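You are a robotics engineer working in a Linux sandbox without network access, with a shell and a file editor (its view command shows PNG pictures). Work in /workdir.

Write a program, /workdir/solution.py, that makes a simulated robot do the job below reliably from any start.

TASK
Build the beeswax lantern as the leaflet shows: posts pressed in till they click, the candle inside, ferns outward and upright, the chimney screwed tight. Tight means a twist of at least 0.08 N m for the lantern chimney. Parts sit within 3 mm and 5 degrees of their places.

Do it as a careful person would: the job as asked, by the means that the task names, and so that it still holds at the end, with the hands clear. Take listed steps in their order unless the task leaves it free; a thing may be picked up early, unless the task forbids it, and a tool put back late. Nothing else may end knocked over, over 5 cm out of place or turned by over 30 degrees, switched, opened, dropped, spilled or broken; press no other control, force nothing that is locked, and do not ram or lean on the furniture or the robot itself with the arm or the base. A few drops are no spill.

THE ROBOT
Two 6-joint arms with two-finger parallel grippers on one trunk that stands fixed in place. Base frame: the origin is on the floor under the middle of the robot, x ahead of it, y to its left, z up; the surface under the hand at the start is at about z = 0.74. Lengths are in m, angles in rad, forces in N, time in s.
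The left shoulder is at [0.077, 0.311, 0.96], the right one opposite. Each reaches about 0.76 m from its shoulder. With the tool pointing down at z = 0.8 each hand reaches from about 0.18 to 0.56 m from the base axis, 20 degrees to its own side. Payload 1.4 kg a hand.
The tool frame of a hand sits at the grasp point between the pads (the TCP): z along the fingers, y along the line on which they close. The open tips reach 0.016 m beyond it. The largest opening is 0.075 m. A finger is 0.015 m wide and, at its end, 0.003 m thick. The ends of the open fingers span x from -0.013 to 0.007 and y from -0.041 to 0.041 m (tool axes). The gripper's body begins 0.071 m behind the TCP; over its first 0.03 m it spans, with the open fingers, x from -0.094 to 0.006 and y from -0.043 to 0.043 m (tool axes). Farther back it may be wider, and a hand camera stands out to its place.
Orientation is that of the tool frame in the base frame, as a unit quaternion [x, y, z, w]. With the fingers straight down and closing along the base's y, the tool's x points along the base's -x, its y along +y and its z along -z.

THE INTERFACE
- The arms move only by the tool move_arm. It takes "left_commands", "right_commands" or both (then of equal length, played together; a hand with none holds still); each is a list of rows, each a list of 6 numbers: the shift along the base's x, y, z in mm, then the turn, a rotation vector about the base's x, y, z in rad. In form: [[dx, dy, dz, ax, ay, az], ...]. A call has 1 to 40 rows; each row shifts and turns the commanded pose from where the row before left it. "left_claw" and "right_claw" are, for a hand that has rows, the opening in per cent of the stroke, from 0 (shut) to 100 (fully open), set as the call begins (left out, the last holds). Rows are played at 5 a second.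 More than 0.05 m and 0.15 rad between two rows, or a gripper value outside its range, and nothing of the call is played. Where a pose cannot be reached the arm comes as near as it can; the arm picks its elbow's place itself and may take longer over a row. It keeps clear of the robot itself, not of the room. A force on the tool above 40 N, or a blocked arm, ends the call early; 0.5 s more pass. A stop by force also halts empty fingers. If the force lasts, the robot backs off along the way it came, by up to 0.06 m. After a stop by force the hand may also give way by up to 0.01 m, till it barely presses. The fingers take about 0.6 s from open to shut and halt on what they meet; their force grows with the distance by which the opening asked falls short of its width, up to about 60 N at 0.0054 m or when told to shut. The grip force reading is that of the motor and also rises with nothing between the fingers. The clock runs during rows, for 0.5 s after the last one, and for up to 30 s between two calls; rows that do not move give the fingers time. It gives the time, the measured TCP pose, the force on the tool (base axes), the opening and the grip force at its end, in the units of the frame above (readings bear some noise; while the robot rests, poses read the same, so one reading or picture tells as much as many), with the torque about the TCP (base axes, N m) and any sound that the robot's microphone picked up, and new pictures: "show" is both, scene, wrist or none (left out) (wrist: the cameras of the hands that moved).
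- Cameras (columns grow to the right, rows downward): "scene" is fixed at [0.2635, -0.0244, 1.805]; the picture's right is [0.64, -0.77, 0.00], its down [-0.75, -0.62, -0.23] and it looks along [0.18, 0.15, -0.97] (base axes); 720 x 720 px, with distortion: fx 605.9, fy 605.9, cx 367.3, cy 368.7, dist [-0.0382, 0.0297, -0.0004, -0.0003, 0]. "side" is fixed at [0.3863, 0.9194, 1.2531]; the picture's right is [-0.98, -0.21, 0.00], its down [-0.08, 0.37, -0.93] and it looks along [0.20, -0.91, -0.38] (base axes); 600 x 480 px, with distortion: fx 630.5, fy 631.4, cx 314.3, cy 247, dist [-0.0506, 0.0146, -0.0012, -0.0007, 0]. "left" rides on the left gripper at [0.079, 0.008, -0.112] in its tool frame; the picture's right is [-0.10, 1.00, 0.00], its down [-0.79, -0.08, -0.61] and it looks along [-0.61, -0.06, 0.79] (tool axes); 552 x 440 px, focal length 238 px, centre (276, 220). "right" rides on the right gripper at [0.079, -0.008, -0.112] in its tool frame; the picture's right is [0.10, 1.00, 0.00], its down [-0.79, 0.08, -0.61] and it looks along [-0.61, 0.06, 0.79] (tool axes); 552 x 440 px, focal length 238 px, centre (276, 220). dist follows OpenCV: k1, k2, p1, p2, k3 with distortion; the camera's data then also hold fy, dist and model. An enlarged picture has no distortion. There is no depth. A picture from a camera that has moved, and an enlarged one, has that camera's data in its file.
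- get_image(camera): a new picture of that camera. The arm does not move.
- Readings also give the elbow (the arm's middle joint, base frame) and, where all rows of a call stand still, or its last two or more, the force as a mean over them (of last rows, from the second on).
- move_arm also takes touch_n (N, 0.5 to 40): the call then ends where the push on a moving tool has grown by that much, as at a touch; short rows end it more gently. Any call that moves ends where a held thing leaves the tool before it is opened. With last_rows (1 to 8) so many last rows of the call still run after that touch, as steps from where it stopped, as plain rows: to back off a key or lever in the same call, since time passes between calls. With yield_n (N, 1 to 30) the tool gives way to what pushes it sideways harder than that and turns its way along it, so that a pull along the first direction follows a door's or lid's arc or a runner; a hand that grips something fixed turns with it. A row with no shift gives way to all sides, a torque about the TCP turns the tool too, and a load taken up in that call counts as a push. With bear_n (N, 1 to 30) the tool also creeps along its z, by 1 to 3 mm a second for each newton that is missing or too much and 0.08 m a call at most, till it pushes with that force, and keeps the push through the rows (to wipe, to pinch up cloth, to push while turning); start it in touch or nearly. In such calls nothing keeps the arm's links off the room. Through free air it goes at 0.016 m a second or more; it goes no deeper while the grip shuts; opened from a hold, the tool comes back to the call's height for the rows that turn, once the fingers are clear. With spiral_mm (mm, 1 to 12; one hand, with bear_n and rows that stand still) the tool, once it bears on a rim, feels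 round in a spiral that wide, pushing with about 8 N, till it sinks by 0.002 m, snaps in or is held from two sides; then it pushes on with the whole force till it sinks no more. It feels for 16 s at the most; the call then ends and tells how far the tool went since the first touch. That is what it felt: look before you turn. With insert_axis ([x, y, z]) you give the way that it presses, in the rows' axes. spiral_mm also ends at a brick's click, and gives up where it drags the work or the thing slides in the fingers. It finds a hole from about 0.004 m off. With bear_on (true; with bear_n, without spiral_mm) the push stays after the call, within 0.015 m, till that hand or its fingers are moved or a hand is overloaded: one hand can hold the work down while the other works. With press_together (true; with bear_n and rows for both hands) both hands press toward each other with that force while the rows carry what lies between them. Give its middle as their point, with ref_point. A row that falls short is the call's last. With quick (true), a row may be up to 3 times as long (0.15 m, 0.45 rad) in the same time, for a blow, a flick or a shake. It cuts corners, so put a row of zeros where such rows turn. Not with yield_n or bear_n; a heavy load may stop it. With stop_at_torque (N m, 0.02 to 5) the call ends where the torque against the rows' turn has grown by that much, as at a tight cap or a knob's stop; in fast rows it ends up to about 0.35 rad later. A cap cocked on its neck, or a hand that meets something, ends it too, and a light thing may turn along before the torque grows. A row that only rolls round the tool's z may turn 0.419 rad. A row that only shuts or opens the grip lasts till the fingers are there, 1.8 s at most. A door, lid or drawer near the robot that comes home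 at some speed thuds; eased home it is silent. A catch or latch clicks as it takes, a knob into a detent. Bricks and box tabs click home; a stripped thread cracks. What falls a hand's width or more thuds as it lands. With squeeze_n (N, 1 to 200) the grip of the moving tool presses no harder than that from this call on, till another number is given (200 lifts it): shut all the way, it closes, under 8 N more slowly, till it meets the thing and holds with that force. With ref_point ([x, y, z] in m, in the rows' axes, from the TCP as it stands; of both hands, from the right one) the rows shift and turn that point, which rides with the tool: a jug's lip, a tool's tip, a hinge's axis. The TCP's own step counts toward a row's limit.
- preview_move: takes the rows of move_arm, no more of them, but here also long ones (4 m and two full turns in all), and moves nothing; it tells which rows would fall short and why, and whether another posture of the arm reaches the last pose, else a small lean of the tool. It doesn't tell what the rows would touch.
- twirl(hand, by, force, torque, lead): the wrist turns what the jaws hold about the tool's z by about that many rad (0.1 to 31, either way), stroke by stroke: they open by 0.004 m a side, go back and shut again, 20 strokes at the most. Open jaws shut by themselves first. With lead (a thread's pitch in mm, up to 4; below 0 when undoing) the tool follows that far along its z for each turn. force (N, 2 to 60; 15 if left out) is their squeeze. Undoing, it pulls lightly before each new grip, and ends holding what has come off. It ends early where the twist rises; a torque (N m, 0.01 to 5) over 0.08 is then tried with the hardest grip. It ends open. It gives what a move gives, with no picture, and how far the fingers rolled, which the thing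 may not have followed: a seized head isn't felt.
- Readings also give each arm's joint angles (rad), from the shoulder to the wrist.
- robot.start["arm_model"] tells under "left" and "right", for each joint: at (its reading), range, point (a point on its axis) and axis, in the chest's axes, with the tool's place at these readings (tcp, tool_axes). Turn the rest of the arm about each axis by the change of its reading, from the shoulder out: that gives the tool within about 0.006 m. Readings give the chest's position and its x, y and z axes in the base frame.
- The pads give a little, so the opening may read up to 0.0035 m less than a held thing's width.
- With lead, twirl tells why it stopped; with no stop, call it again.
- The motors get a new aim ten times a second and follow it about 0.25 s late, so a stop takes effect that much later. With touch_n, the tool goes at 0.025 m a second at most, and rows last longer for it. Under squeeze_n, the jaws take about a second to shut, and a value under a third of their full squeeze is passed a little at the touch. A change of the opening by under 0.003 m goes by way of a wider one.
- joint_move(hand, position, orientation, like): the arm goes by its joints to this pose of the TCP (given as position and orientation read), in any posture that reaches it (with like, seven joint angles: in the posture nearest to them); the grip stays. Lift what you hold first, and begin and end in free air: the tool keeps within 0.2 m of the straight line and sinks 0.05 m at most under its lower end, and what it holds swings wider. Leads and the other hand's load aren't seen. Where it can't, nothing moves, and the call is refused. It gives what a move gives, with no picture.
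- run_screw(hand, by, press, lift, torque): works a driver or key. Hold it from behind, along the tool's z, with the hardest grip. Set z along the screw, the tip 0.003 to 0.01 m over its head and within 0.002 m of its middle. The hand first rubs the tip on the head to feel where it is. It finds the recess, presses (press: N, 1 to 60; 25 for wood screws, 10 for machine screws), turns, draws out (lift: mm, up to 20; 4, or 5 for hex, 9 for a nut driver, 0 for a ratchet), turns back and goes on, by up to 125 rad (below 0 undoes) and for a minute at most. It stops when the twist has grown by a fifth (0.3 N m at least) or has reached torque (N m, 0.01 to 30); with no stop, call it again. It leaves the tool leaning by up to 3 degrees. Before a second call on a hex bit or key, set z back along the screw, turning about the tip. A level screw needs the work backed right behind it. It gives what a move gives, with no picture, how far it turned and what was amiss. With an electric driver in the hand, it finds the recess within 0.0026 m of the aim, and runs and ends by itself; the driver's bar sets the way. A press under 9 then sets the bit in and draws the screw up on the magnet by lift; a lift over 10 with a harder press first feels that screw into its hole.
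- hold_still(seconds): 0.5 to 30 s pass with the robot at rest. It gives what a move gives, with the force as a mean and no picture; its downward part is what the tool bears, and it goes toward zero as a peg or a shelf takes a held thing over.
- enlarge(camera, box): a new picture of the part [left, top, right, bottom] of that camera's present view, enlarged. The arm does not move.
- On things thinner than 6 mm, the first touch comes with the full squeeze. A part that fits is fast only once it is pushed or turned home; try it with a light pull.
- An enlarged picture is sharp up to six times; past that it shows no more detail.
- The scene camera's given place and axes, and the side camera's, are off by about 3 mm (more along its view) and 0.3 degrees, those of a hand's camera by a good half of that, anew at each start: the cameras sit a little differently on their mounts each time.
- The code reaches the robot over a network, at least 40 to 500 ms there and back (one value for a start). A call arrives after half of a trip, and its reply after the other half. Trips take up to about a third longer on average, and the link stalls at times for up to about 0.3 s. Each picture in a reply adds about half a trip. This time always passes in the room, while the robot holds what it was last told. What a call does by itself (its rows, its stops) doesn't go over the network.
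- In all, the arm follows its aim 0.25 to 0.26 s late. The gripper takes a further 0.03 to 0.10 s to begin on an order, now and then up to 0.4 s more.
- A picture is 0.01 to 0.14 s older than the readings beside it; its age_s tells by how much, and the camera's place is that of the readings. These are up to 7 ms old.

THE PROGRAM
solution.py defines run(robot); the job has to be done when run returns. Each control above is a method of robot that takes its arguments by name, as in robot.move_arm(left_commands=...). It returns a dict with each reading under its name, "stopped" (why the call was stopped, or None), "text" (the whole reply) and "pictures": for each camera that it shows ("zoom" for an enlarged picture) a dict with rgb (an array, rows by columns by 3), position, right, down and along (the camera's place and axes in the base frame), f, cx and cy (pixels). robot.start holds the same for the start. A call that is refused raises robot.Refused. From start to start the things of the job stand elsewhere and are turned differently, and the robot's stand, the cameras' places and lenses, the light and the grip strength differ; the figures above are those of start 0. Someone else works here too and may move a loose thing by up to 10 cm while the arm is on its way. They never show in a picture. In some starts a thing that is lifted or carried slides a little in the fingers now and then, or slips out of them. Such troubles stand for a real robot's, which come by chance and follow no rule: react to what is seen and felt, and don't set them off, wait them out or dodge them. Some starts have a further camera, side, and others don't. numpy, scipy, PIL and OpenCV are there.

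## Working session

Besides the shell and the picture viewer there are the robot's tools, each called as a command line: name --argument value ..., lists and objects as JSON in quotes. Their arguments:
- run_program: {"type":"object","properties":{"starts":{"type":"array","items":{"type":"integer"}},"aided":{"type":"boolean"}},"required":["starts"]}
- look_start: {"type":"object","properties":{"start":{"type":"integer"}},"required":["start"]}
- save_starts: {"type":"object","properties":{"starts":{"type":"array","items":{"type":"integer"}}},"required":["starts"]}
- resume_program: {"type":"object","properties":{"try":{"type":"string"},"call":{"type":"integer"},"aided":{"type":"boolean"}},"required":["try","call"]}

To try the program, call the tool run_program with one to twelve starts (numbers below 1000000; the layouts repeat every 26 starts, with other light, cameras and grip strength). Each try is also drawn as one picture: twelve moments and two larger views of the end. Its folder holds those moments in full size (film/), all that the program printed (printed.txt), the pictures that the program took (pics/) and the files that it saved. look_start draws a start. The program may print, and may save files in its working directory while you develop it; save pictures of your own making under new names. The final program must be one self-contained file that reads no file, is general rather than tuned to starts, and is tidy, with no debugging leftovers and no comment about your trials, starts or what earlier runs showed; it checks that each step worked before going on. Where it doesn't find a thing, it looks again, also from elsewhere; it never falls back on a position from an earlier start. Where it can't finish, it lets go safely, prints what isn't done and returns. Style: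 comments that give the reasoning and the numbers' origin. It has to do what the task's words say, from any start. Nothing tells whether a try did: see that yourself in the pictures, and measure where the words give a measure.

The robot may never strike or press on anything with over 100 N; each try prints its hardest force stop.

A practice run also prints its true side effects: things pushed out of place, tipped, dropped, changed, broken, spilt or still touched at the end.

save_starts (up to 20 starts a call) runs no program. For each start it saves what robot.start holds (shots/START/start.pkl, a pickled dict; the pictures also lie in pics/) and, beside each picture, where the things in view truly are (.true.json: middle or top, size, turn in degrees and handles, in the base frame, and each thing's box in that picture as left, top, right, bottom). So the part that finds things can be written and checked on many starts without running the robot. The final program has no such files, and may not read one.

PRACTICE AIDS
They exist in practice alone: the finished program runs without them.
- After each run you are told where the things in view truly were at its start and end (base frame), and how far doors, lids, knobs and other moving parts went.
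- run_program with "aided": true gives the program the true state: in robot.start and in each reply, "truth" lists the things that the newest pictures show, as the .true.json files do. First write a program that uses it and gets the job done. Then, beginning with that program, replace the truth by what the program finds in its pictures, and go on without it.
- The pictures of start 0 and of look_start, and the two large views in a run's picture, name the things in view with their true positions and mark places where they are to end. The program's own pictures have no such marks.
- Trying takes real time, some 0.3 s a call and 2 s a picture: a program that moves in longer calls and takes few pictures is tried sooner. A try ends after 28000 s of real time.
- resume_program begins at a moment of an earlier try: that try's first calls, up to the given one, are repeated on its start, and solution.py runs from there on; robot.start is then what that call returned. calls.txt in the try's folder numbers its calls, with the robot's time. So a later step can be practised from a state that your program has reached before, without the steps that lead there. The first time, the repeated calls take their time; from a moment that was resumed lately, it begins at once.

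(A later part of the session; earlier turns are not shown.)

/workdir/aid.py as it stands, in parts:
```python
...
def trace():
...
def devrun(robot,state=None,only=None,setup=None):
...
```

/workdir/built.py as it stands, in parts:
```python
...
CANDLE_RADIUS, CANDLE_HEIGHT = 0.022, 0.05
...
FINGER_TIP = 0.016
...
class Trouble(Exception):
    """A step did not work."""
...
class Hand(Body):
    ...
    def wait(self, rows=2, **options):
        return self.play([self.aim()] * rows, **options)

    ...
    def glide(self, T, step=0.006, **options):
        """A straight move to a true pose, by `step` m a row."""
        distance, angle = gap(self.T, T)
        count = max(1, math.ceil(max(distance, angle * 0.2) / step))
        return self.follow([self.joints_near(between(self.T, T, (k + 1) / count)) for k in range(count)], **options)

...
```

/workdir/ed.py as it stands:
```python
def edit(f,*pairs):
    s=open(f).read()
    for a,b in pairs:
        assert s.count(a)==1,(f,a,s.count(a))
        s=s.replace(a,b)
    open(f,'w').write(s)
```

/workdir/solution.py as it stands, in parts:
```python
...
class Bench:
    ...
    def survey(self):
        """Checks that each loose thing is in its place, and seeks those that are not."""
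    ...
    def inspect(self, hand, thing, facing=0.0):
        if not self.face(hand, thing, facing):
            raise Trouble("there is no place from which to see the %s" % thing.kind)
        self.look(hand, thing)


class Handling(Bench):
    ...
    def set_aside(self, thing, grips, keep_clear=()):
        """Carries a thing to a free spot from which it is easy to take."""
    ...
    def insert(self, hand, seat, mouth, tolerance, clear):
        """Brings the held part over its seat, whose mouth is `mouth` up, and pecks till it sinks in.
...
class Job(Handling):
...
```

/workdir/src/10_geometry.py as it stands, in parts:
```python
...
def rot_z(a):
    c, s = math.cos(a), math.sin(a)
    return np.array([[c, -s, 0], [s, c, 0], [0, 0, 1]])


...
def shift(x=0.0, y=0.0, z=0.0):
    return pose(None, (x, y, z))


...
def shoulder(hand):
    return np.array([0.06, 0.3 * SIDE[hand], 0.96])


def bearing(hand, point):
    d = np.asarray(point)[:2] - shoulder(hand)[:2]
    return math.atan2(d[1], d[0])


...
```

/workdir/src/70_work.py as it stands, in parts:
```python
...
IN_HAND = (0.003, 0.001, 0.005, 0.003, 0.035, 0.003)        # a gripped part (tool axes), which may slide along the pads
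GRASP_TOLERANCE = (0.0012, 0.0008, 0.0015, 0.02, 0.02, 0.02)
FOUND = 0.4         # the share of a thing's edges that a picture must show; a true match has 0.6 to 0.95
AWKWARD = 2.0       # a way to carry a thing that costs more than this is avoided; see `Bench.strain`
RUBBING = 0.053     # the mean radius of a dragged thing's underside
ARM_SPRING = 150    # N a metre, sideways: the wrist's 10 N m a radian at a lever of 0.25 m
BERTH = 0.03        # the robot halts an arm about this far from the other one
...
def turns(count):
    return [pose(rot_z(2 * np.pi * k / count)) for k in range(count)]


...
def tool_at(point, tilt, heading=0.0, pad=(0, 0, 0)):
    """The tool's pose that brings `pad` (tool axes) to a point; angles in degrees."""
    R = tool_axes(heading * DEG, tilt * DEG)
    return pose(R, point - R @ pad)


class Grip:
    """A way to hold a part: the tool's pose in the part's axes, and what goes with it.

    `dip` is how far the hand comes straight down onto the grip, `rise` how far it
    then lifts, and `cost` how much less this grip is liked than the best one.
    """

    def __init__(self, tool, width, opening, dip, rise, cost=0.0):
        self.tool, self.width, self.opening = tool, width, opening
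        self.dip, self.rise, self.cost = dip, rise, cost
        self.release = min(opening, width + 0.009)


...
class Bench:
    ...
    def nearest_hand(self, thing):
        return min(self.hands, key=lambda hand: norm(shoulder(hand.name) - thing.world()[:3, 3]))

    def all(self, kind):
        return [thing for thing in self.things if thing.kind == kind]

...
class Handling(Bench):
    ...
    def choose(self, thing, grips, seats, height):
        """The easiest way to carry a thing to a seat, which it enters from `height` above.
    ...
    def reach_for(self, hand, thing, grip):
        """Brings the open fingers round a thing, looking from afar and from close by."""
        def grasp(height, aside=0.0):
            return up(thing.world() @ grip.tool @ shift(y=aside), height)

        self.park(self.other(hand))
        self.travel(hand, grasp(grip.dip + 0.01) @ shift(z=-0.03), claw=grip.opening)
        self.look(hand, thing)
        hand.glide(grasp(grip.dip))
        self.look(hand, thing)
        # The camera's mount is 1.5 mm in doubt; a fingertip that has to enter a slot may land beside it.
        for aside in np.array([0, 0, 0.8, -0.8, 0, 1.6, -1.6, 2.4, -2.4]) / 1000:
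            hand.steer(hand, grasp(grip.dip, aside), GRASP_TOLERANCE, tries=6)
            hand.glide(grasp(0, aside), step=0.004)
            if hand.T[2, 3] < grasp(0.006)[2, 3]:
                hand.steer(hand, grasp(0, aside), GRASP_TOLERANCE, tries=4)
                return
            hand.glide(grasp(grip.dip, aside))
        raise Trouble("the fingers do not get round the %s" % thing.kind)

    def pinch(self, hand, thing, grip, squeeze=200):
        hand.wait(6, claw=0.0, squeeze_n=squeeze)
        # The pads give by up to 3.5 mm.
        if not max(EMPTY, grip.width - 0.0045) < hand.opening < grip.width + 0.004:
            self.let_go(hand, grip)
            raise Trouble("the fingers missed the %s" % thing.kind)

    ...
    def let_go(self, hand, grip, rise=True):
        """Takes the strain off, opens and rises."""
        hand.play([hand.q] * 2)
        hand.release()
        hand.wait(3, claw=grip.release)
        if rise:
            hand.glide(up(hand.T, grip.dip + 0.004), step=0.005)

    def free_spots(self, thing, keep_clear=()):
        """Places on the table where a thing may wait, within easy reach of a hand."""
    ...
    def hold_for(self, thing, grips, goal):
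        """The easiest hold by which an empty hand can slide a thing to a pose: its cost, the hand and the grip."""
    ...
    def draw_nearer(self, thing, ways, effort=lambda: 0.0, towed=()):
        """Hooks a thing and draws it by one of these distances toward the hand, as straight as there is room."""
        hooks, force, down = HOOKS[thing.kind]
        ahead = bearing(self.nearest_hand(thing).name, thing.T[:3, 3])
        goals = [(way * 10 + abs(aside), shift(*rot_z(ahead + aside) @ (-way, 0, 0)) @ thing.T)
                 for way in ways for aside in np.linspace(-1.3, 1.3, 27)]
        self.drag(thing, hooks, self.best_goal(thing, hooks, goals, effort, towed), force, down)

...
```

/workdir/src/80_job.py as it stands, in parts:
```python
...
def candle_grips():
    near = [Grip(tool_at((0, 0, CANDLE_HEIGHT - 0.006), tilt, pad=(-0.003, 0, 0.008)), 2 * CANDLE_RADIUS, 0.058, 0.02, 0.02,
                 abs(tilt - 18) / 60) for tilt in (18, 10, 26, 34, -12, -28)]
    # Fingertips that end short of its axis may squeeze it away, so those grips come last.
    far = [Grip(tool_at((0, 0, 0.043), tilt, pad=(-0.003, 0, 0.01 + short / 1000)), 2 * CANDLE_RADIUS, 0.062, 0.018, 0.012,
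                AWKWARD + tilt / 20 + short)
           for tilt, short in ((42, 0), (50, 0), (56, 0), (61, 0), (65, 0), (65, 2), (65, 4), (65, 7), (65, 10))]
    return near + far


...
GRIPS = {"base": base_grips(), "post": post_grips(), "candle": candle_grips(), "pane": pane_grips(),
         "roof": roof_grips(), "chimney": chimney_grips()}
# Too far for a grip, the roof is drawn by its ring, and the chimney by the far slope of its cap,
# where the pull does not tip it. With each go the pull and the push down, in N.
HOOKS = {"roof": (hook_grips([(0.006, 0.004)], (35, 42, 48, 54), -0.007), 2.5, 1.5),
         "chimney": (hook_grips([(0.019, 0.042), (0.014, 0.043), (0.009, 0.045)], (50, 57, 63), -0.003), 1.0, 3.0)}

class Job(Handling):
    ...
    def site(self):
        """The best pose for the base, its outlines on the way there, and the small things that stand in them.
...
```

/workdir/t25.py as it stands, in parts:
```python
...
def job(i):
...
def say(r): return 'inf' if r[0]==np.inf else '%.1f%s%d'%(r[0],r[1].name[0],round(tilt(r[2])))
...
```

```bash
cd /workdir; grep -hE "^!! TROUBLE|^  !! TROUBLE|^    !! TROUBLE" runs/0{34,36,40,42}_*/out.txt | sed 's/^ *//' | sort | uniq -c | sort -rn | head -30; grep -lE "slipped out" runs/0{30,31,32,33,34,36,40,42}_*/out.txt; grep -hE "> take\(\w+,candle" runs/0{34,36,40,42}_*/out.txt | grep -oE "tilt -?[0-9]+" | sort | uniq -c; cat e41.py; cat t50.py; cat src/35_survey.py
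```

```text
     16 !! TROUBLE the pane is not where it was
     12 !! TROUBLE the chimney is out of reach
     11 !! TROUBLE the post does not go in
     10 !! TROUBLE the right hand was stopped on its way
      7 !! TROUBLE the roof is out of reach
      6 !! TROUBLE the roof has moved in the fingers
      6 !! TROUBLE the fingers do not get round the chimney
      6 !! TROUBLE a pane has fallen where the hands can't take it up
      4 !! TROUBLE the base slipped out of the fingers
      3 !! TROUBLE the base is not where it was
      2 !! TROUBLE the post is not where it was
      2 !! TROUBLE the pane can't be brought to its place
      2 !! TROUBLE the fingers missed the chimney
      1 !! TROUBLE the roof is not where it was
      1 !! TROUBLE the post does not go home
      1 !! TROUBLE the pane slipped out of the fingers
      1 !! TROUBLE the pane is not in its place
      1 !! TROUBLE the pane does not go home
      1 !! TROUBLE the chimney is not where it was
      1 !! TROUBLE the chimney is not tight
runs/030_start160/out.txt
runs/030_start176/out.txt
runs/033_start160/out.txt
runs/034_start212/out.txt
runs/034_start227/out.txt
runs/040_start276/out.txt
runs/040_start384/out.txt
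     38 tilt 18
     12 tilt 26
      2 tilt 34
      2 tilt 42
      1 tilt 50
      1 tilt 56
      3 tilt 65
import sys; sys.path.insert(0,'/workdir')
from aid import *
OPT['draw']=False
trace()
def mount(j,part,*a,**k): j.set_aside(part,GRIPS[part.kind])
def again(j):
    j.survey(); c,=j.all('roof'); j.inspect(j.nearest_hand(c),c)
Job.mount=mount; Job.again=again
Job.steps=lambda j:[j.look_round,j.bring_base,j.mount_roof,j.again]
def run(robot): devrun(robot)
from t25 import *
for i,kind in ((13,'candle'),(0,'candle')):
    j=job(i); j.base.T=j.site()[0]; c,=j.all(kind); h=j.nearest_hand(c); T0=c.T
    for extra in (-0.01,-0.005,0,0.005,0.01,0.015):
        b=bearing(h.name,T0[:3,3]); c.T=shift(*rot_z(b)@(extra,0,0))@T0
        a=j.choose(c,GRIPS[kind],j.free_spots(c),0.03)
        print(i,kind,'%.3f'%norm(c.T[:2,3]-shoulder(h.name)[:2]),say(a),len(a)>1 and GRIPS[kind].index(a[2]))
# ---------------------------------------------------------------------------
# Finding things on the table
# ---------------------------------------------------------------------------
# A colour's tint is its log red/green, log blue/green and log green, less those
# of the table top; that takes out the light's strength and the camera's cast.
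WOOD, SLATE, WALNUT = (0, 0, 0), (-0.41, 0.43, -0.53), (-0.08, 0.19, -0.67)
PINE, WAX, BRASS = (-0.19, 0.10, 0.07), (-0.13, -0.28, 0.14), (-0.08, -0.47, 0)
PINK, PAPER = (0.06, 0.45, 0.02), (-0.31, 0.35, 0.55)
TINT_SPREAD = (0.07, 0.09, 0.45)

# What gives a thing away: sets of tints, and the height and radius of their patch. Wax in the shade looks like brass.
CUES = {"base": ([[SLATE]], BASE_HEIGHT, 0.07), "roof": ([[WALNUT]], 0.012, 0.065),
        "candle": ([[PINK]], CANDLE_HEIGHT, 0.018), "pane holder": ([[WAX, BRASS], [WAX, PINE]], 0.05, 0.075),
        "chimney": ([[BRASS], [WAX]], 0.035, 0.024), "post holder": ([[PINE, WALNUT], [WALNUT]], 0.025, 0.075),
        "roof rest": ([[PINE]], 0.012, 0.05)}
PITCH = {"post holder": (0.048, 0, 0), "pane holder": (0, 0.04, 0)}     # from slot to slot
SYMMETRY = {"base": 4, "post": 4, "pane": 1, "roof": 4, "candle": 36, "chimney": 36,
            "pane holder": 2, "post holder": 2, "roof rest": 2}
FALLEN = (0.004, 0.005, 0.005, 0.06, 0.06, 0.01)        # the spread of a lying post's pose; one end may rest on something


def surveyed(thing):
    """The spread of a pose found from afar. The roof may lie tilted on its rest."""
    return (0.004, 0.004, 0.005, 0.06, 0.06, 0.04) if thing.kind == "roof" else (0.004, 0.004, 0.0002, 0.002, 0.002, 0.04)


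def settled(thing):
    """A thing's pose once it has come to rest upright below where it is; the roof may lie on its 12 mm rest."""
    T = thing.world()
    return standing(*T[:2, 3], yaw_of(T), TABLE + 0.006 * (thing.kind == "roof"))


def tints(colours):
    red, green, blue = np.moveaxis(np.log(colours + 8), -1, 0)
    return np.stack([red - green, blue - green, green], -1)


class Chart:
    """A view redrawn from straight above, on a grid over the table."""
    GRID = 0.004
    PLACES = np.stack(np.meshgrid(np.arange(0.16, 1.04, GRID), np.arange(-0.66, 0.66, GRID), indexing="ij"), -1)

    def __init__(self, view):
        self.view = view
        level, shown = self.level(0)
        # The table top fills most of the space ahead of the robot.
        ahead = shown & (abs(self.PLACES - (0.5, 0)) < (0.2, 0.5)).all(-1)
        self.table = np.median(level[ahead], 0) if ahead.any() else np.zeros(3)
        # The floor round the table has much the tint of pine, so what is outside the largest wooden patch counts little.
        wooden = np.uint8(cv2.blur(self.likeness(WOOD, 0), (5, 5)) > 0.3)
        self.on_table = np.full(wooden.shape, 0.25, np.float32)
        for outline in sorted(cv2.findContours(wooden, cv2.RETR_EXTERNAL, cv2.CHAIN_APPROX_SIMPLE)[0], key=cv2.contourArea)[-1:]:
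            cv2.fillConvexPoly(self.on_table, cv2.convexHull(outline), 1)

    def level(self, height):
        pixels, depth = self.view.project(np.dstack([self.PLACES, np.full(self.PLACES.shape[:2], TABLE + height)]))
        return tints(self.view.colours(np.clip(pixels, -9, 9999))), self.view.inside(pixels) & (depth > 0.02)

    def likeness(self, tint, height):
        level, shown = self.level(height)
        return np.float32(np.exp(-0.5 * (((level - self.table - tint) / TINT_SPREAD) ** 2).sum(-1)) * shown)

    def offsets(self, reach):
        steps = np.arange(-round(reach / self.GRID), round(reach / self.GRID) + 1) * self.GRID
        return np.stack(np.meshgrid(steps, steps, indexing="ij"), -1)

    @staticmethod
    def mean_over(values, region):
        return cv2.filter2D(values, -1, np.float32(region / region.sum()), borderType=cv2.BORDER_CONSTANT)

    def patches(self, colours, height, taken):
        """The likeness to any of the tints, leaving out what the bodies in `taken` cover."""
        likeness = np.max([self.likeness(tint, height) for tint in colours], 0) * self.on_table
        cells = np.nonzero(likeness > 0.05)
        pixels = self.view.project(np.c_[self.PLACES[cells], np.full(len(cells[0]), TABLE + height)])[0]
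        likeness[cells] *= unhidden(self.view.frame.world()[:3, 3], self.view.on_level(pixels, TABLE), taken)
        return likeness

    def spots(self, colours, height, radius, taken):
        """The likeliest places of a round patch."""
        likeness, distance = self.patches(colours, height, taken), norm(self.offsets(radius * 1.6), axis=-1)
        score = self.mean_over(likeness, distance < radius) - self.mean_over(likeness, abs(distance / radius - 1.4) < 0.2)
        found = []
        while len(found) < 4 and score.max() > max([0.04] + [0.4 * s for s, _ in found]):
            found.append((score.max(), self.PLACES[np.unravel_index(score.argmax(), score.shape)]))
            score[norm(self.PLACES - found[-1][1], axis=-1) < radius] = 0
        return [place for _, place in found]

    def leaflet(self):
        """The pose of the leaflet's lower edge: paper behind it, table top before it and at its ends."""
        paper, wood = self.likeness(PAPER, 0), self.likeness(WOOD, 0)
        best = (0.7, None)
        for yaw in np.arange(-45, 46, 2.5) * DEG:
            back, along = np.moveaxis(self.offsets(0.25) @ rot_z(yaw)[:2, :2], -1, 0)
            sheet, ends = abs(along) < 0.21, abs(abs(along) - 0.225) < 0.015
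            score = (self.mean_over(paper - wood, sheet & (abs(back - 0.025) < 0.025))
                     + self.mean_over(wood - paper, sheet & (abs(back + 0.012) < 0.012))
                     + self.mean_over(wood - paper, ends & (abs(back - 0.015) < 0.015)) / 2)
            if score.max() > best[0]:
                best = (score.max(), standing(*self.PLACES[np.unravel_index(score.argmax(), score.shape)], yaw))
        return best[1]

    def front_edge(self):
        """The least x from which the table top is seen to go on."""
        middle = abs(self.PLACES[0, :, 1]) < 0.4
        wooden = (self.likeness(WOOD, 0)[:, middle] > 0.4).mean(1) > 0.35
        return self.PLACES[np.convolve(wooden, np.ones(4), "valid").argmax(), 0, 0]

    def match(self, thing, family, others, T, spread, tries):
        """How well the view shows a thing near a pose, and at which."""
        thing.T = T
        share, count = Fit([self.view], family, others, {thing: spread}).locate(thing, tries, 0.002).support()
        return share * min(1, count / 40), thing.T

    def find_fallen(self, post, others, front_edge):
        """Lays a post along the dark bar, on the table or on the base, that it matches best; returns how well it does."""
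        base, = [thing for thing in others if thing.kind == "base"]
        dark = self.patches([WALNUT], 2 * POST_HALF, [thing for thing in others if thing is not base])
        dark *= (self.PLACES[..., 0] > front_edge) & (abs(self.PLACES[..., 1]) < 0.55)
        bars = []
        for yaw in np.arange(0, 180, 6) * DEG:
            along, across = abs(np.moveaxis(self.offsets(0.06) @ rot_z(yaw)[:2, :2], -1, 0))
            bar, beside = (along < 0.055) & (across < POST_HALF), (along < 0.055) & (abs(across - 0.018) < 0.005)
            score = self.mean_over(dark, bar) - self.mean_over(dark, beside)
            bars.append((score.max(), *self.PLACES[np.unravel_index(score.argmax(), score.shape)], yaw))
        options = []
        for _, x, y, yaw in sorted(bars, reverse=True)[:6]:
            on_base = abs(apply(inverse(base.T), (x, y, 0))[:2]).max() < BASE_HALF
            T = standing(x, y, yaw, TABLE + POST_HALF + BASE_HEIGHT * on_base) @ pose(rot_y(np.pi / 2)) @ shift(z=-POST_MIDDLE)
            options.append(self.match(post, [post], others, T, FALLEN, 12))
        score, post.T = max(options, key=lambda option: option[0])
        return score

    def find(self, thing, family, others):
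        """Puts a thing, with what rides on it, where the view shows it best; returns how well it does."""
        before, options = thing.T, [(0.0, thing.T)]
        period = 2 * np.pi / (SYMMETRY[thing.kind] if len(family) in (1, 5) else 1)
        for member in family:
            if member.kind in CUES:
                sets, height, radius = CUES[member.kind]
                height, spread = height + member.world()[2, 3] - TABLE, (radius / 5, radius / 5, 0.0002, 0.002, 0.002, 0.06)
                for place in (place for colours in sets for place in self.spots(colours, height, radius, others)):
                    # Of turns that look alike, the one nearest to the last known is taken.
                    rough = [self.match(thing, family, others, standing(*place, yaw_of(before) + turn, before[2, 3]), spread, 1)
                             for turn in wrap(np.arange(0, period - 0.01, 10 * DEG), period)]
                    # Some degrees off, a true match scores no better than the table's grain.
                    options += [self.match(thing, family, others, T, spread, 12)
                                for score, T in sorted(rough, key=lambda option: -option[0])[:3] if score > 0.25]
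                    if max(score for score, _ in options) > 0.7:
                        break
        score, thing.T = max(options, key=lambda option: option[0])
        if score:
            # A holder matches nearly as well some slots farther on.
            slots = {tuple(np.multiply(PITCH.get(thing.kind, (0, 0, 0)), k)) for k in range(-3, 4)}
            poses = [thing.T @ shift(*slot) for slot in slots]
            options = [self.match(thing, family, others, T, surveyed(thing), 12) for T in poses]
            score, thing.T = max(options, key=lambda option: option[0])
        return scoregrep: runs/031_*/out.txt: No such file or directory
grep: runs/032_*/out.txt: No such file or directory
```

```bash
cd /workdir; sed -n 296,315p runs/044_start476/calls.txt; cat ed.py; cat t25.py; grep -n "missed" src/*.py; grep -n "class Body" -A32 src/*.py | cut -d- -f2- | cut -c1-170
```

```text
296 470.9 s get_image
297 471.1 s enlarge
298 472.3 s move_arm
299 473.4 s move_arm
300 474.4 s move_arm
301 475.5 s move_arm
302 476.5 s move_arm
303 477.6 s move_arm
304 479.8 s move_arm
305 480.8 s move_arm
306 481.9 s move_arm
307 483.9 s move_arm
308 485.6 s move_arm
309 487.4 s move_arm
310 489.9 s move_arm
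311 492.2 s move_arm
312 493.0 s joint_move
313 497.3 s move_arm
314 498.1 s joint_move
315 498.2 s get_image
def edit(f,*pairs):
    s=open(f).read()
    for a,b in pairs:
        assert s.count(a)==1,(f,a,s.count(a))
        s=s.replace(a,b)
    open(f,'w').write(s)
"""offline feasibility"""
from aid import *
import sys
class Fake:
    class Refused(Exception): pass
    def joint_move(s,**k): raise s.Refused()
    def __init__(s,i): s.start=pickle.load(open('/workdir/shots/%d/start.pkl'%i,'rb')); s.n=0
def job(i):
    i,off=i%1000,i//1000
    j=Job(Fake(i)); d={}
    for k in (i%26+26,i%26):
        for x in s2.truth(k): d[NAMES.get(x['name'],x['name'])]=x
    for t in j.things:
        if t.kind in CUES and t.kind in d:
            x=d[t.kind]; t.T=standing(*x['centre'][:2],x['yaw']*DEG,x['centre'][2]-x['size'][2]/2)
    for h in j.hands: h.calibration.state[3]=off/1000
    p=j.robot.start['pictures']['scene']; c=Chart(View(p,Frame(camera_pose(p)))); j.front_edge=c.front_edge(); j.things.append(Body('leaflet',c.leaflet()))
    return j
def tilt(g): return np.degrees(np.arccos(-g.tool[2,2]))
def say(r): return 'inf' if r[0]==np.inf else '%.1f%s%d'%(r[0],r[1].name[0],round(tilt(r[2])))
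EYE=os.environ.get('EYE')
if __name__=='__main__':
  for i in map(int,sys.argv[1:]):
    t0=time.time(); j=job(i); out='%2d '%i
    goal,way,inway=j.site(); out+='site %.2f %.2f %s|'%(*goal[:2,3],[t.kind for t in inway] or '')
    for t in inway:
        r=j.choose(t,GRIPS[t.kind],j.free_spots(t,[Body('base',T) for T in way]),0.03); out+=' aside '+say(r)
        if len(r)>1: t.T=r[4].T
    out+=' drag '+'/'.join(say(j.hold_for(j.base,GRIPS['base'],between(j.base.T,goal,p))) for p in (1,.6,.3))
    j.base.T=goal
    def mount(part,seats,mouth,tol,forces,clear=0.028):
        global out
        r=j.choose(part,GRIPS[part.kind],seats,mouth+clear); out+=' '+say(r)
        if r[0]>AWKWARD and part.kind in CUES:
            a=j.choose(part,GRIPS[part.kind],j.free_spots(part),0.03); out+='>'+say(a)
            if len(a)>1:
                part.T=a[4].T; r=j.choose(part,GRIPS[part.kind],seats,mouth+clear); out+='>'+say(r)
        seat=r[4] if len(r)>1 else seats[0]
        if len(r)>1 and EYE:
            h=r[1]; par,T0=part.parent,part.T; part.parent,part.T,h.held=h,inverse(r[2].tool),part; h.opening=r[2].width; h.shape=gripper_shape(h.opening)
            j.park(j.other(h)) 
            try: j.insert(h,seat,mouth,tol,clear)
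            except StopIteration:
                e=j.lookout
                if e is None: out+='(NO EYE)'
                else: d=e.camera.world()[:3,3]-up(seat.world(),mouth)[:3,3]; out+='(%.0f %.1f)'%(norm(d)*100,abs(unit(d)@seat.world()[:3,1]))
            h.held=None
        part.T,part.parent=seat.T,j.base; j.mounted.append(part)
    def travel(h,T,claw=None):
        global out
        if EYE and not h.held and h.T[2,3]>0:
            try: Job.travel(j,h,T,claw)
            except Trouble: out+='(X)'; raise
        h.note_joints(h.joints_for(T)[0])
    for h in j.hands: h.follow=lambda *a,**k:True
    def sight(*a): raise StopIteration
    def drag(t,grips,goal,*a,**k):
        global out
        out+=' DRAG %.0fmm %.0fdeg '%(gap(t.T,goal)[0]*1000,gap(t.T,goal)[1]/DEG)+say(j.hold_for(t,grips,goal)); t.T=goal
    j.bring_base=lambda:None; j.travel=travel; j.sight=sight; j.drag=drag
    j.mount=mount; last=None
    for st in j.steps()[3:-1]:
        if st!=last: out+=' |'+st.__name__[6:8]
        last=st
        try: st()
        except Trouble as e: out+=' !!'+str(e)
    print(out,'%.0fs'%(time.time()-t0),flush=True)
src/30_vision.py:26:    missed = 0          # how many looks from close by in a row have not found it
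src/70_work.py:237:                    score -= 0.18 * (thing.kind == "roof rest" or thing.missed > 1)
src/70_work.py:249:        sought_parts[0].missed = 0
src/70_work.py:270:        root.missed = root.missed + 1 if -best[0] < FOUND else 0
src/70_work.py:271:        if root.missed:
src/70_work.py:340:            raise Trouble("the fingers missed the %s" % thing.kind)
src/30_vision.py:22:class Body(Frame):
23-    """A frame with a shape. `margin` widens it where it hides other things."""
24-    margin = 0.0005
25-    doubt = None        # the spread of its pose, till it has been seen from close by
26-    missed = 0          # how many looks from close by in a row have not found it
27-    slot = seat = None  # the place in a holder that it was taken from, and the one that it is to go to
28-
29-    def __init__(self, kind, T, parent=None, shape=None):
30-        super().__init__(T, parent)
31-        self.kind, self.shape = kind, shape or SHAPES[kind]
32-
33-
34-BORDER = 121     # px round a picture's edge maps, so that a search may slide past them
35-
36-
37-class View:
38-    """A picture and the frame of the camera that took it."""
39-
40-    def __init__(self, picture, frame):
41-        self.frame = frame
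42-        self.f, self.cx, self.cy = picture["f"], picture["cx"], picture["cy"]
43-        image = picture["rgb"]
44-        if "dist" in picture:
45-            K = np.array([[self.f, 0, self.cx], [0, picture["fy"], self.cy], [0, 0, 1]])
46-            ideal = np.array([[self.f, 0, self.cx], [0, self.f, self.cy], [0, 0, 1]])
47-            image = cv2.undistort(image, K, np.asarray(picture["dist"], float), None, ideal)
48-        self.image = cv2.GaussianBlur(image.astype(np.float32), (0, 0), 0.7)
49-        self.height, self.width = image.shape[:2]
50-        self.maps = {}
51-
52-    def project(self, points):
53-        """Pixels and depths of points in the base frame."""
54-        local = apply(inverse(self.frame.world()), points)
```

```bash
cd /workdir; cat > /tmp/e.py <<'E'
from ed import edit
edit('src/30_vision.py',("""    missed = 0          # how many looks from close by in a row have not found it
""","""    missed = 0          # how many looks from close by in a row have not found it
    fumbled = 0         # how often the fingers have failed to get round it
"""))
edit('src/70_work.py',
("""GRASP_TOLERANCE = (0.0012, 0.0008, 0.0015, 0.02, 0.02, 0.02)
""","""GRASP_TOLERANCE = (0.0012, 0.0008, 0.0015, 0.02, 0.02, 0.02)
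# A hand camera's mount is 1.5 mm in doubt, so a fingertip that has to enter a slot may land
# beside it. After each miss the hand aims at the next of these places.
ASIDES = np.array([0, 0.8, -0.8, 0, 1.6, -1.6, 0, 2.4, -2.4]) / 1000
"""),
("""    then lifts, and `cost` how much less this grip is liked than the best one.
""","""    then lifts, and `cost` how much less this grip is liked than the best one.
    `squeeze` limits the fingers' force, in N.
"""),
("""dip, rise, cost=0.0):
        self.tool, self.width, self.opening = tool, width, opening
""","""dip, rise, cost=0.0, squeeze=200):
        self.tool, self.width, self.opening, self.squeeze = tool, width, opening, squeeze
"""),
("""        # The camera's mount is 1.5 mm in doubt; a fingertip that has to enter a slot may land beside it.
        for aside in np.array([0, 0, 0.8, -0.8, 0, 1.6, -1.6, 2.4, -2.4]) / 1000:
""","""        for _ in ASIDES:
            aside = ASIDES[thing.fumbled % len(ASIDES)]
"""),
("""                return
            hand.glide(grasp(grip.dip, aside))
""","""                return
            thing.fumbled += 1
            hand.glide(grasp(grip.dip, aside))
"""),
("""    def pinch(self, hand, thing, grip, squeeze=200):
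        hand.wait(6, claw=0.0, squeeze_n=squeeze)
""","""    def pinch(self, hand, thing, grip, squeeze=None):
        hand.wait(6, claw=0.0, squeeze_n=squeeze or grip.squeeze)
"""),
("""            self.let_go(hand, grip)
            raise Trouble("the fingers missed""","""            thing.fumbled += 1
            self.let_go(hand, grip)
            raise Trouble("the fingers missed"""),
)
edit('src/80_job.py',
("""    # Fingertips that end short of its axis may squeeze it away, so those grips come last.
    far = [Grip(tool_at((0, 0, 0.043), tilt, pad=(-0.003, 0, 0.01 + short / 1000)), 2 * CANDLE_RADIUS, 0.062, 0.018, 0.012,
                AWKWARD + tilt / 20 + short)
           for tilt, short in ((42, 0), (50, 0), (56, 0), (61, 0), (65, 0), (65, 2), (65, 4), (65, 7), (65, 10))]
    return near + far
""","""    far = [Grip(tool_at((0, 0, 0.04), tilt, pad=(-0.003, 0, 0.004)), 2 * CANDLE_RADIUS, 0.062, 0.022, 0.012, AWKWARD + tilt / 20, 25)
           for tilt in (42, 50)]
    return near + far


def candle_nips():
    \"\"\"The fingertips end `past` mm beyond the candle's axis, or short of it, where a hard squeeze would shoot it away.\"\"\"
    return [Grip(turn @ tool_at((0, 0, 0.043), tilt, pad=(-0.003, 0, FINGER_TIP - past / 1000)), 2 * CANDLE_RADIUS, 0.062, 0.018, 0,
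                 tilt / 20 + (12 - past) ** 2 / 12, 7)
            for tilt, past in [(50, 12), (56, 12), (61, 12)] + [(65, past) for past in (12, 9, 6, 4, 2, -1, -4)] for turn in turns(36)]
"""),
("""# where the pull does not tip it. With each go the pull and the push down, in N.
""","""# where the pull does not tip it. With each go the pull and the push down, in N. The candle
# would tip if it rubbed on the table, so the hand bears its weight.
"""),
("""-0.003), 1.0, 3.0)}""","""-0.003), 1.0, 3.0),
         "candle": (candle_nips(), 0.5, -1.5)}"""))
E
PYTHONPATH=. python3 /tmp/e.py
cat > t50.py <<'E'
from t25 import *
for i,kind in ((13,'candle'),(0,'candle')):
    j=job(i); j.base.T=j.site()[0]; c,=j.all(kind); h=j.nearest_hand(c); T0=c.T
    for extra in (-0.08,-0.06,-0.04,-0.03,-0.02,-0.01,0,0.005,0.01,0.015):
        b=bearing(h.name,T0[:3,3]); c.T=shift(*rot_z(b)@(extra,0,0))@T0
        a=j.choose(c,GRIPS[kind],j.free_spots(c),0.03); t0=time.time(); out=[]
        if len(a)==1:
            def drag(t,grips,goal,*a):
                r=j.hold_for(t,grips,goal); out.append('%s #%d %s'%(say(r),grips.index(r[2])//36,((goal-t.T)[:2,3]*1000).round()))
            j.drag=drag
            try: j.draw_nearer(c,(0.04,))
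            except Trouble as e: out.append(str(e))
        print(i,kind,'%.3f'%norm(c.T[:2,3]-shoulder(h.name)[:2]),say(a),out,'%.0fs'%(time.time()-t0))
E
python3 t50.py
```

```text
13 candle 0.659 4.7l50 [] 0s
13 candle 0.679 5.0l50 [] 0s
13 candle 0.699 inf ['3.0l56 #1 [-37.  15.]'] 6s
13 candle 0.709 inf ['3.2l61 #2 [-37.  15.]'] 8s
13 candle 0.719 inf ['3.5l61 #2 [-37.  15.]'] 9s
13 candle 0.729 inf ['8.5l65 #5 [-37.  15.]'] 19s
13 candle 0.739 inf ['9.9l65 #5 [-37.  15.]'] 21s
13 candle 0.744 inf ['12.8l65 #6 [-37.  15.]'] 23s
13 candle 0.749 inf ['27.1l65 #9 [-37.  15.]'] 32s
13 candle 0.754 inf ['the candle is out of reach'] 21s
0 candle 0.612 0.9r34 [] 0s
0 candle 0.632 4.4r42 [] 0s
0 candle 0.652 4.7r42 [] 0s
0 candle 0.662 4.8r50 [] 0s
0 candle 0.672 4.8r50 [] 0s
0 candle 0.682 5.2r50 [] 0s
0 candle 0.692 7.3r50 [] 0s
0 candle 0.697 inf ['3.3r61 #2 [-40.  -4.]'] 10s
0 candle 0.702 inf ['3.3r61 #2 [-37. -16.]'] 11s
0 candle 0.707 inf ['3.2r61 #2 [-35. -20.]'] 13s
```

```bash
cd /workdir; cat > e45.py <<'E'
import sys; sys.path.insert(0,'/workdir')
from aid import *
OPT['draw']=False
trace()
def mount(j,part,*a,**k): j.set_aside(part,GRIPS[part.kind])
def again(j):
    j.survey(); c,=j.all('candle'); j.inspect(j.nearest_hand(c),c)
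Job.mount=mount; Job.again=again
Job.steps=lambda j:[j.look_round,j.bring_base,j.mount_candle,j.again]
def run(robot): devrun(robot)
E
cp e45.py solution.py
```

```text
(no output)
```

run_program --starts '[13,39,65,91,117,143,0,26]'

```text
start 13: the program ran to its end; ended at 244 s after 118 calls; force stops 0; side effects: none; picture: runs/045_start13/film.png
truly, at the start (base frame, m): lantern base middle [0.438, 0.041, 0.753], turned 79.0 degrees; votive candle middle [0.746, 0.026, 0.765], turned -29.0 degrees; beeswax pane middle [0.477, -0.161, 0.8], turned -79.0 degrees; beeswax pane middle [0.516, -0.154, 0.8], turned -79.0 degrees; beeswax pane middle [0.555, -0.146, 0.8], turned -79.0 degrees; beeswax pane middle [0.595, -0.138, 0.8], turned -79.0 degrees; lantern roof middle [0.662, 0.259, 0.754], turned 145.0 degrees; lantern post middle [0.511, 0.32, 0.814], turned -84.0 degrees; lantern post middle [0.516, 0.272, 0.814], turned -84.0 degrees; lantern post middle [0.521, 0.225, 0.814], turned -84.0 degrees; lantern post middle [0.526, 0.177, 0.814], turned -84.0 degrees; lantern chimney middle [0.368, 0.205, 0.762], turned -177.0 degrees; post holder middle [0.518, 0.249, 0.75], turned -84.0 degrees; pane holder middle [0.536, -0.15, 0.753], turned -79.0 degrees
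truly, at the end (base frame, m): lantern base middle [0.334, -0.051, 0.753], turned 87.0 degrees; votive candle middle [0.465, 0.083, 0.765], turned -2.0 degrees; beeswax pane middle [0.477, -0.161, 0.8], turned -79.0 degrees; beeswax pane middle [0.516, -0.154, 0.8], turned -79.0 degrees; beeswax pane middle [0.555, -0.146, 0.8], turned -79.0 degrees; beeswax pane middle [0.595, -0.138, 0.8], turned -79.0 degrees; lantern roof middle [0.662, 0.259, 0.754], turned 145.0 degrees; lantern post middle [0.511, 0.32, 0.814], turned -84.0 degrees; lantern post middle [0.516, 0.272, 0.814], turned -84.0 degrees; lantern post middle [0.521, 0.225, 0.814], turned -84.0 degrees; lantern post middle [0.526, 0.177, 0.814], turned -84.0 degrees; lantern chimney middle [0.368, 0.205, 0.762], turned -177.0 degrees; post holder middle [0.518, 0.249, 0.75], turned -84.0 degrees
ALL DONE 116

start 39: the program ran to its end; ended at 310 s after 141 calls; force stops 0; side effects: none; picture: runs/045_start39/film.png
truly, at the start (base frame, m): lantern base middle [0.438, 0.041, 0.753], turned 79.0 degrees; votive candle middle [0.746, 0.026, 0.765], turned -29.0 degrees; beeswax pane middle [0.477, -0.161, 0.8], turned -79.0 degrees; beeswax pane middle [0.516, -0.154, 0.8], turned -79.0 degrees; beeswax pane middle [0.555, -0.146, 0.8], turned -79.0 degrees; beeswax pane middle [0.595, -0.138, 0.8], turned -79.0 degrees; lantern roof middle [0.662, 0.259, 0.754], turned 145.0 degrees; lantern post middle [0.511, 0.32, 0.814], turned -84.0 degrees; lantern post middle [0.516, 0.272, 0.814], turned -84.0 degrees; lantern post middle [0.521, 0.225, 0.814], turned -84.0 degrees; lantern post middle [0.526, 0.177, 0.814], turned -84.0 degrees; lantern chimney middle [0.368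, 0.205, 0.762], turned -177.0 degrees; post holder middle [0.518, 0.249, 0.75], turned -84.0 degrees; roof rest middle [0.653, 0.355, 0.746], turned -90.0 degrees; pane holder middle [0.536, -0.15, 0.753], turned -79.0 degrees
truly, at the end (base frame, m): lantern base middle [0.328, -0.057, 0.753], turned 87.0 degrees; votive candle middle [0.462, 0.079, 0.765], turned -12.0 degrees; beeswax pane middle [0.477, -0.161, 0.8], turned -79.0 degrees; beeswax pane middle [0.516, -0.154, 0.8], turned -79.0 degrees; beeswax pane middle [0.555, -0.146, 0.8], turned -79.0 degrees; beeswax pane middle [0.595, -0.138, 0.8], turned -79.0 degrees; lantern roof middle [0.662, 0.259, 0.754], turned 145.0 degrees; lantern post middle [0.511, 0.32, 0.814], turned -84.0 degrees; lantern post middle [0.516, 0.272, 0.814], turned -84.0 degrees; lantern post middle [0.521, 0.225, 0.814], turned -84.0 degrees; lantern post middle [0.526, 0.177, 0.814], turned -84.0 degrees; lantern chimney middle [0.368, 0.205, 0.762], turned -177.0 degrees; post holder middle [0.518, 0.249, 0.75], turned -84.0 degrees
ALL DONE 139

start 65: the program ran to its end; ended at 255 s after 120 calls; force stops 0; side effects: none; picture: runs/045_start65/film.png
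truly, at the start (base frame, m): lantern base middle [0.438, 0.041, 0.753], turned 79.0 degrees; votive candle middle [0.746, 0.026, 0.765], turned -29.0 degrees; beeswax pane middle [0.477, -0.161, 0.8], turned -79.0 degrees; beeswax pane middle [0.516, -0.153, 0.8], turned -79.0 degrees; beeswax pane middle [0.555, -0.145, 0.8], turned -79.0 degrees; beeswax pane middle [0.595, -0.137, 0.8], turned -79.0 degrees; lantern roof middle [0.661, 0.259, 0.754], turned 145.0 degrees; lantern post middle [0.511, 0.32, 0.814], turned -84.0 degrees; lantern post middle [0.516, 0.273, 0.814], turned -84.0 degrees; lantern post middle [0.521, 0.225, 0.814], turned -84.0 degrees; lantern post middle [0.525, 0.177, 0.814], turned -84.0 degrees; lantern chimney middle [0.368, 0.205, 0.762], turned -176.0 degrees; post holder middle [0.518, 0.249, 0.75], turned -84.0 degrees; pane holder middle [0.536, -0.149, 0.753], turned -79.0 degrees; roof rest middle [0.653, 0.355, 0.746], turned -90.0 degrees
truly, at the end (base frame, m): lantern base middle [0.326, -0.055, 0.753], turned 87.0 degrees; votive candle middle [0.463, 0.08, 0.765], turned -7.0 degrees; beeswax pane middle [0.477, -0.161, 0.8], turned -79.0 degrees; beeswax pane middle [0.516, -0.153, 0.8], turned -79.0 degrees; beeswax pane middle [0.555, -0.145, 0.8], turned -79.0 degrees; beeswax pane middle [0.595, -0.137, 0.8], turned -79.0 degrees; lantern roof middle [0.661, 0.259, 0.754], turned 145.0 degrees; lantern post middle [0.511, 0.32, 0.814], turned -84.0 degrees; lantern post middle [0.516, 0.273, 0.814], turned -84.0 degrees; lantern post middle [0.521, 0.225, 0.814], turned -84.0 degrees; lantern post middle [0.525, 0.177, 0.814], turned -84.0 degrees; lantern chimney middle [0.368, 0.205, 0.762], turned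 -176.0 degrees; post holder middle [0.518, 0.249, 0.75], turned -84.0 degrees
ALL DONE 118

start 91: the program ran to its end; ended at 288 s after 117 calls; force stops 0; side effects: none; picture: runs/045_start91/film.png
truly, at the start (base frame, m): lantern base middle [0.438, 0.041, 0.753], turned 79.0 degrees; votive candle middle [0.746, 0.026, 0.765], turned -29.0 degrees; beeswax pane middle [0.477, -0.161, 0.8], turned -79.0 degrees; beeswax pane middle [0.516, -0.154, 0.8], turned -79.0 degrees; beeswax pane middle [0.555, -0.146, 0.8], turned -79.0 degrees; beeswax pane middle [0.595, -0.138, 0.8], turned -79.0 degrees; lantern roof middle [0.662, 0.259, 0.754], turned 145.0 degrees; lantern post middle [0.511, 0.32, 0.814], turned -84.0 degrees; lantern post middle [0.516, 0.272, 0.814], turned -84.0 degrees; lantern post middle [0.521, 0.225, 0.814], turned -84.0 degrees; lantern post middle [0.526, 0.177, 0.814], turned -84.0 degrees; lantern chimney middle [0.368, 0.205, 0.762], turned -177.0 degrees; post holder middle [0.518, 0.249, 0.75], turned -84.0 degrees; pane holder middle [0.536, -0.15, 0.753], turned -79.0 degrees
truly, at the end (base frame, m): lantern base middle [0.331, -0.053, 0.753], turned 86.0 degrees; votive candle middle [0.462, 0.061, 0.765], turned -39.0 degrees; beeswax pane middle [0.477, -0.161, 0.8], turned -79.0 degrees; beeswax pane middle [0.516, -0.154, 0.8], turned -79.0 degrees; beeswax pane middle [0.555, -0.146, 0.8], turned -79.0 degrees; beeswax pane middle [0.595, -0.138, 0.8], turned -79.0 degrees; lantern roof middle [0.662, 0.259, 0.754], turned 145.0 degrees; lantern post middle [0.511, 0.32, 0.814], turned -84.0 degrees; lantern post middle [0.516, 0.272, 0.814], turned -84.0 degrees; lantern post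 middle [0.521, 0.225, 0.814], turned -84.0 degrees; lantern post middle [0.526, 0.177, 0.814], turned -84.0 degrees; lantern chimney middle [0.368, 0.205, 0.762], turned -177.0 degrees; post holder middle [0.518, 0.249, 0.75], turned -84.0 degrees
ALL DONE 115

start 117: the program ran to its end; ended at 254 s after 116 calls; force stops 0; side effects: none; picture: runs/045_start117/film.png
truly, at the start (base frame, m): lantern base middle [0.438, 0.041, 0.753], turned 79.0 degrees; votive candle middle [0.746, 0.026, 0.765], turned -29.0 degrees; beeswax pane middle [0.477, -0.161, 0.8], turned -79.0 degrees; beeswax pane middle [0.516, -0.154, 0.8], turned -79.0 degrees; beeswax pane middle [0.555, -0.146, 0.8], turned -79.0 degrees; beeswax pane middle [0.595, -0.138, 0.8], turned -79.0 degrees; lantern roof middle [0.662, 0.259, 0.754], turned 145.0 degrees; lantern post middle [0.511, 0.32, 0.814], turned -84.0 degrees; lantern post middle [0.516, 0.272, 0.814], turned -84.0 degrees; lantern post middle [0.521, 0.225, 0.814], turned -84.0 degrees; lantern post middle [0.526, 0.177, 0.814], turned -84.0 degrees; lantern chimney middle [0.368, 0.205, 0.762], turned -177.0 degrees; post holder middle [0.518, 0.249, 0.75], turned -84.0 degrees; roof rest middle [0.653, 0.355, 0.746], turned -90.0 degrees; pane holder middle [0.536, -0.15, 0.753], turned -79.0 degrees
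truly, at the end (base frame, m): lantern base middle [0.337, -0.05, 0.753], turned 86.0 degrees; votive candle middle [0.446, 0.083, 0.765], turned -32.0 degrees; beeswax pane middle [0.477, -0.161, 0.8], turned -79.0 degrees; beeswax pane middle [0.516, -0.154, 0.8], turned -79.0 degrees; beeswax pane middle [0.555, -0.146, 0.8], turned -79.0 degrees; beeswax pane middle [0.595, -0.138, 0.8], turned -79.0 degrees; lantern roof middle [0.662, 0.259, 0.754], turned 145.0 degrees; lantern post middle [0.511, 0.32, 0.814], turned -84.0 degrees; lantern post middle [0.516, 0.272, 0.814], turned -84.0 degrees; lantern post middle [0.521, 0.225, 0.814], turned -84.0 degrees; lantern post middle [0.526, 0.177, 0.814], turned -84.0 degrees; lantern chimney middle [0.368, 0.205, 0.762], turned -177.0 degrees; post holder middle [0.518, 0.249, 0.75], turned -84.0 degrees
ALL DONE 114

start 143: the program ran to its end; ended at 235 s after 116 calls; force stops 0; side effects: none; picture: runs/045_start143/film.png
truly, at the start (base frame, m): lantern base middle [0.438, 0.041, 0.753], turned 79.0 degrees; votive candle middle [0.746, 0.026, 0.765], turned -29.0 degrees; beeswax pane middle [0.477, -0.161, 0.8], turned -79.0 degrees; beeswax pane middle [0.516, -0.153, 0.8], turned -79.0 degrees; beeswax pane middle [0.555, -0.145, 0.8], turned -79.0 degrees; beeswax pane middle [0.595, -0.137, 0.8], turned -79.0 degrees; lantern roof middle [0.661, 0.259, 0.754], turned 145.0 degrees; lantern post middle [0.511, 0.32, 0.814], turned -84.0 degrees; lantern post middle [0.516, 0.273, 0.814], turned -84.0 degrees; lantern post middle [0.521, 0.225, 0.814], turned -84.0 degrees; lantern post middle [0.525, 0.177, 0.814], turned -84.0 degrees; lantern chimney middle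 [0.368, 0.205, 0.762], turned -176.0 degrees; post holder middle [0.518, 0.249, 0.75], turned -84.0 degrees; pane holder middle [0.536, -0.149, 0.753], turned -79.0 degrees
truly, at the end (base frame, m): lantern base middle [0.331, -0.05, 0.753], turned 87.0 degrees; votive candle middle [0.456, 0.083, 0.765], turned 3.0 degrees; beeswax pane middle [0.477, -0.161, 0.8], turned -79.0 degrees; beeswax pane middle [0.516, -0.153, 0.8], turned -79.0 degrees; beeswax pane middle [0.555, -0.145, 0.8], turned -79.0 degrees; beeswax pane middle [0.595, -0.137, 0.8], turned -79.0 degrees; lantern roof middle [0.661, 0.259, 0.754], turned 145.0 degrees; lantern post middle [0.511, 0.32, 0.814], turned -84.0 degrees; lantern post middle [0.516, 0.273, 0.814], turned -84.0 degrees; lantern post middle [0.521, 0.225, 0.814], turned -84.0 degrees; lantern post middle [0.525, 0.177, 0.814], turned -84.0 degrees; lantern chimney middle [0.368, 0.205, 0.762], turned -176.0 degrees; post holder middle [0.518, 0.249, 0.75], turned -84.0 degrees
ALL DONE 114

start 0: the program ran to its end; ended at 170 s after 78 calls; force stops 0; side effects: none; picture: runs/045_start0/film.png
truly, at the start (base frame, m): lantern base middle [0.443, -0.037, 0.753], turned 44.0 degrees; votive candle middle [0.748, -0.224, 0.765], turned -90.0 degrees; beeswax pane middle [0.412, -0.276, 0.8], turned -88.0 degrees; beeswax pane middle [0.452, -0.274, 0.8], turned -88.0 degrees; beeswax pane middle [0.492, -0.273, 0.8], turned -88.0 degrees; beeswax pane middle [0.532, -0.272, 0.8], turned -88.0 degrees; lantern roof middle [0.587, 0.19, 0.746], turned 162.0 degrees; lantern post middle [0.457, 0.25, 0.814], turned -90.0 degrees; lantern post middle [0.457, 0.202, 0.814], turned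 -90.0 degrees; lantern post middle [0.457, 0.154, 0.814], turned -90.0 degrees; lantern post middle [0.456, 0.106, 0.814], turned -90.0 degrees; lantern chimney middle [0.589, -0.1, 0.762], turned -167.0 degrees; pane holder middle [0.472, -0.274, 0.753], turned -88.0 degrees; post holder middle [0.457, 0.178, 0.75], turned -90.0 degrees; roof rest middle [0.603, 0.355, 0.746], turned -90.0 degrees
truly, at the end (base frame, m): lantern base middle [0.312, -0.05, 0.753], turned 3.0 degrees; votive candle middle [0.491, -0.139, 0.765], turned -78.0 degrees; beeswax pane middle [0.412, -0.276, 0.8], turned -88.0 degrees; beeswax pane middle [0.452, -0.274, 0.8], turned -88.0 degrees; beeswax pane middle [0.492, -0.273, 0.8], turned -88.0 degrees; beeswax pane middle [0.532, -0.272, 0.8], turned -88.0 degrees; lantern roof middle [0.587, 0.19, 0.746], turned 162.0 degrees; lantern post middle [0.457, 0.25, 0.814], turned -90.0 degrees; lantern post middle [0.457, 0.202, 0.814], turned -90.0 degrees; lantern post middle [0.457, 0.154, 0.814], turned -90.0 degrees; lantern post middle [0.456, 0.106, 0.814], turned -90.0 degrees; lantern chimney middle [0.589, -0.1, 0.762], turned -167.0 degrees; pane holder middle [0.472, -0.274, 0.753], turned -88.0 degrees; post holder middle [0.457, 0.178, 0.75], turned -90.0 degrees
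ALL DONE 76

start 26: the program ran to its end; ended at 153 s after 81 calls; force stops 0; side effects: none; picture: runs/045_start26/film.png
truly, at the start (base frame, m): lantern base middle [0.443, -0.037, 0.753], turned 44.0 degrees; votive candle middle [0.748, -0.224, 0.765], turned -90.0 degrees; beeswax pane middle [0.412, -0.276, 0.8], turned -88.0 degrees; beeswax pane middle [0.452, -0.274, 0.8], turned -88.0 degrees; beeswax pane middle [0.492, -0.273, 0.8], turned -88.0 degrees; beeswax pane middle [0.532, -0.271, 0.8], turned -88.0 degrees; lantern roof middle [0.586, 0.191, 0.746], turned 162.0 degrees; lantern post middle [0.457, 0.251, 0.814], turned -90.0 degrees; lantern post middle [0.457, 0.203, 0.814], turned -90.0 degrees; lantern post middle [0.457, 0.155, 0.814], turned -90.0 degrees; lantern post middle [0.456, 0.107, 0.814], turned -90.0 degrees; lantern chimney middle [0.589, -0.1, 0.762], turned -167.0 degrees; pane holder middle [0.472, -0.274, 0.753], turned -88.0 degrees; post holder middle [0.457, 0.179, 0.75], turned -90.0 degrees; roof rest middle [0.603, 0.355, 0.746], turned -90.0 degrees
truly, at the end (base frame, m): lantern base middle [0.307, -0.05, 0.753], turned 2.0 degrees; votive candle middle [0.482, -0.141, 0.765], turned -82.0 degrees; beeswax pane middle [0.412, -0.276, 0.8], turned -88.0 degrees; beeswax pane middle [0.452, -0.274, 0.8], turned -88.0 degrees; beeswax pane middle [0.492, -0.273, 0.8], turned -88.0 degrees; beeswax pane middle [0.532, -0.271, 0.8], turned -88.0 degrees; lantern roof middle [0.586, 0.191, 0.746], turned 162.0 degrees; lantern post middle [0.457, 0.251, 0.814], turned -90.0 degrees; lantern post middle [0.457, 0.203, 0.814], turned -90.0 degrees; lantern post middle [0.457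, 0.155, 0.814], turned -90.0 degrees; lantern post middle [0.456, 0.107, 0.814], turned -90.0 degrees; lantern chimney middle [0.589, -0.1, 0.762], turned -167.0 degrees; pane holder middle [0.472, -0.274, 0.753], turned -88.0 degrees; post holder middle [0.457, 0.179, 0.75], turned -90.0 degrees
ALL DONE 79
```

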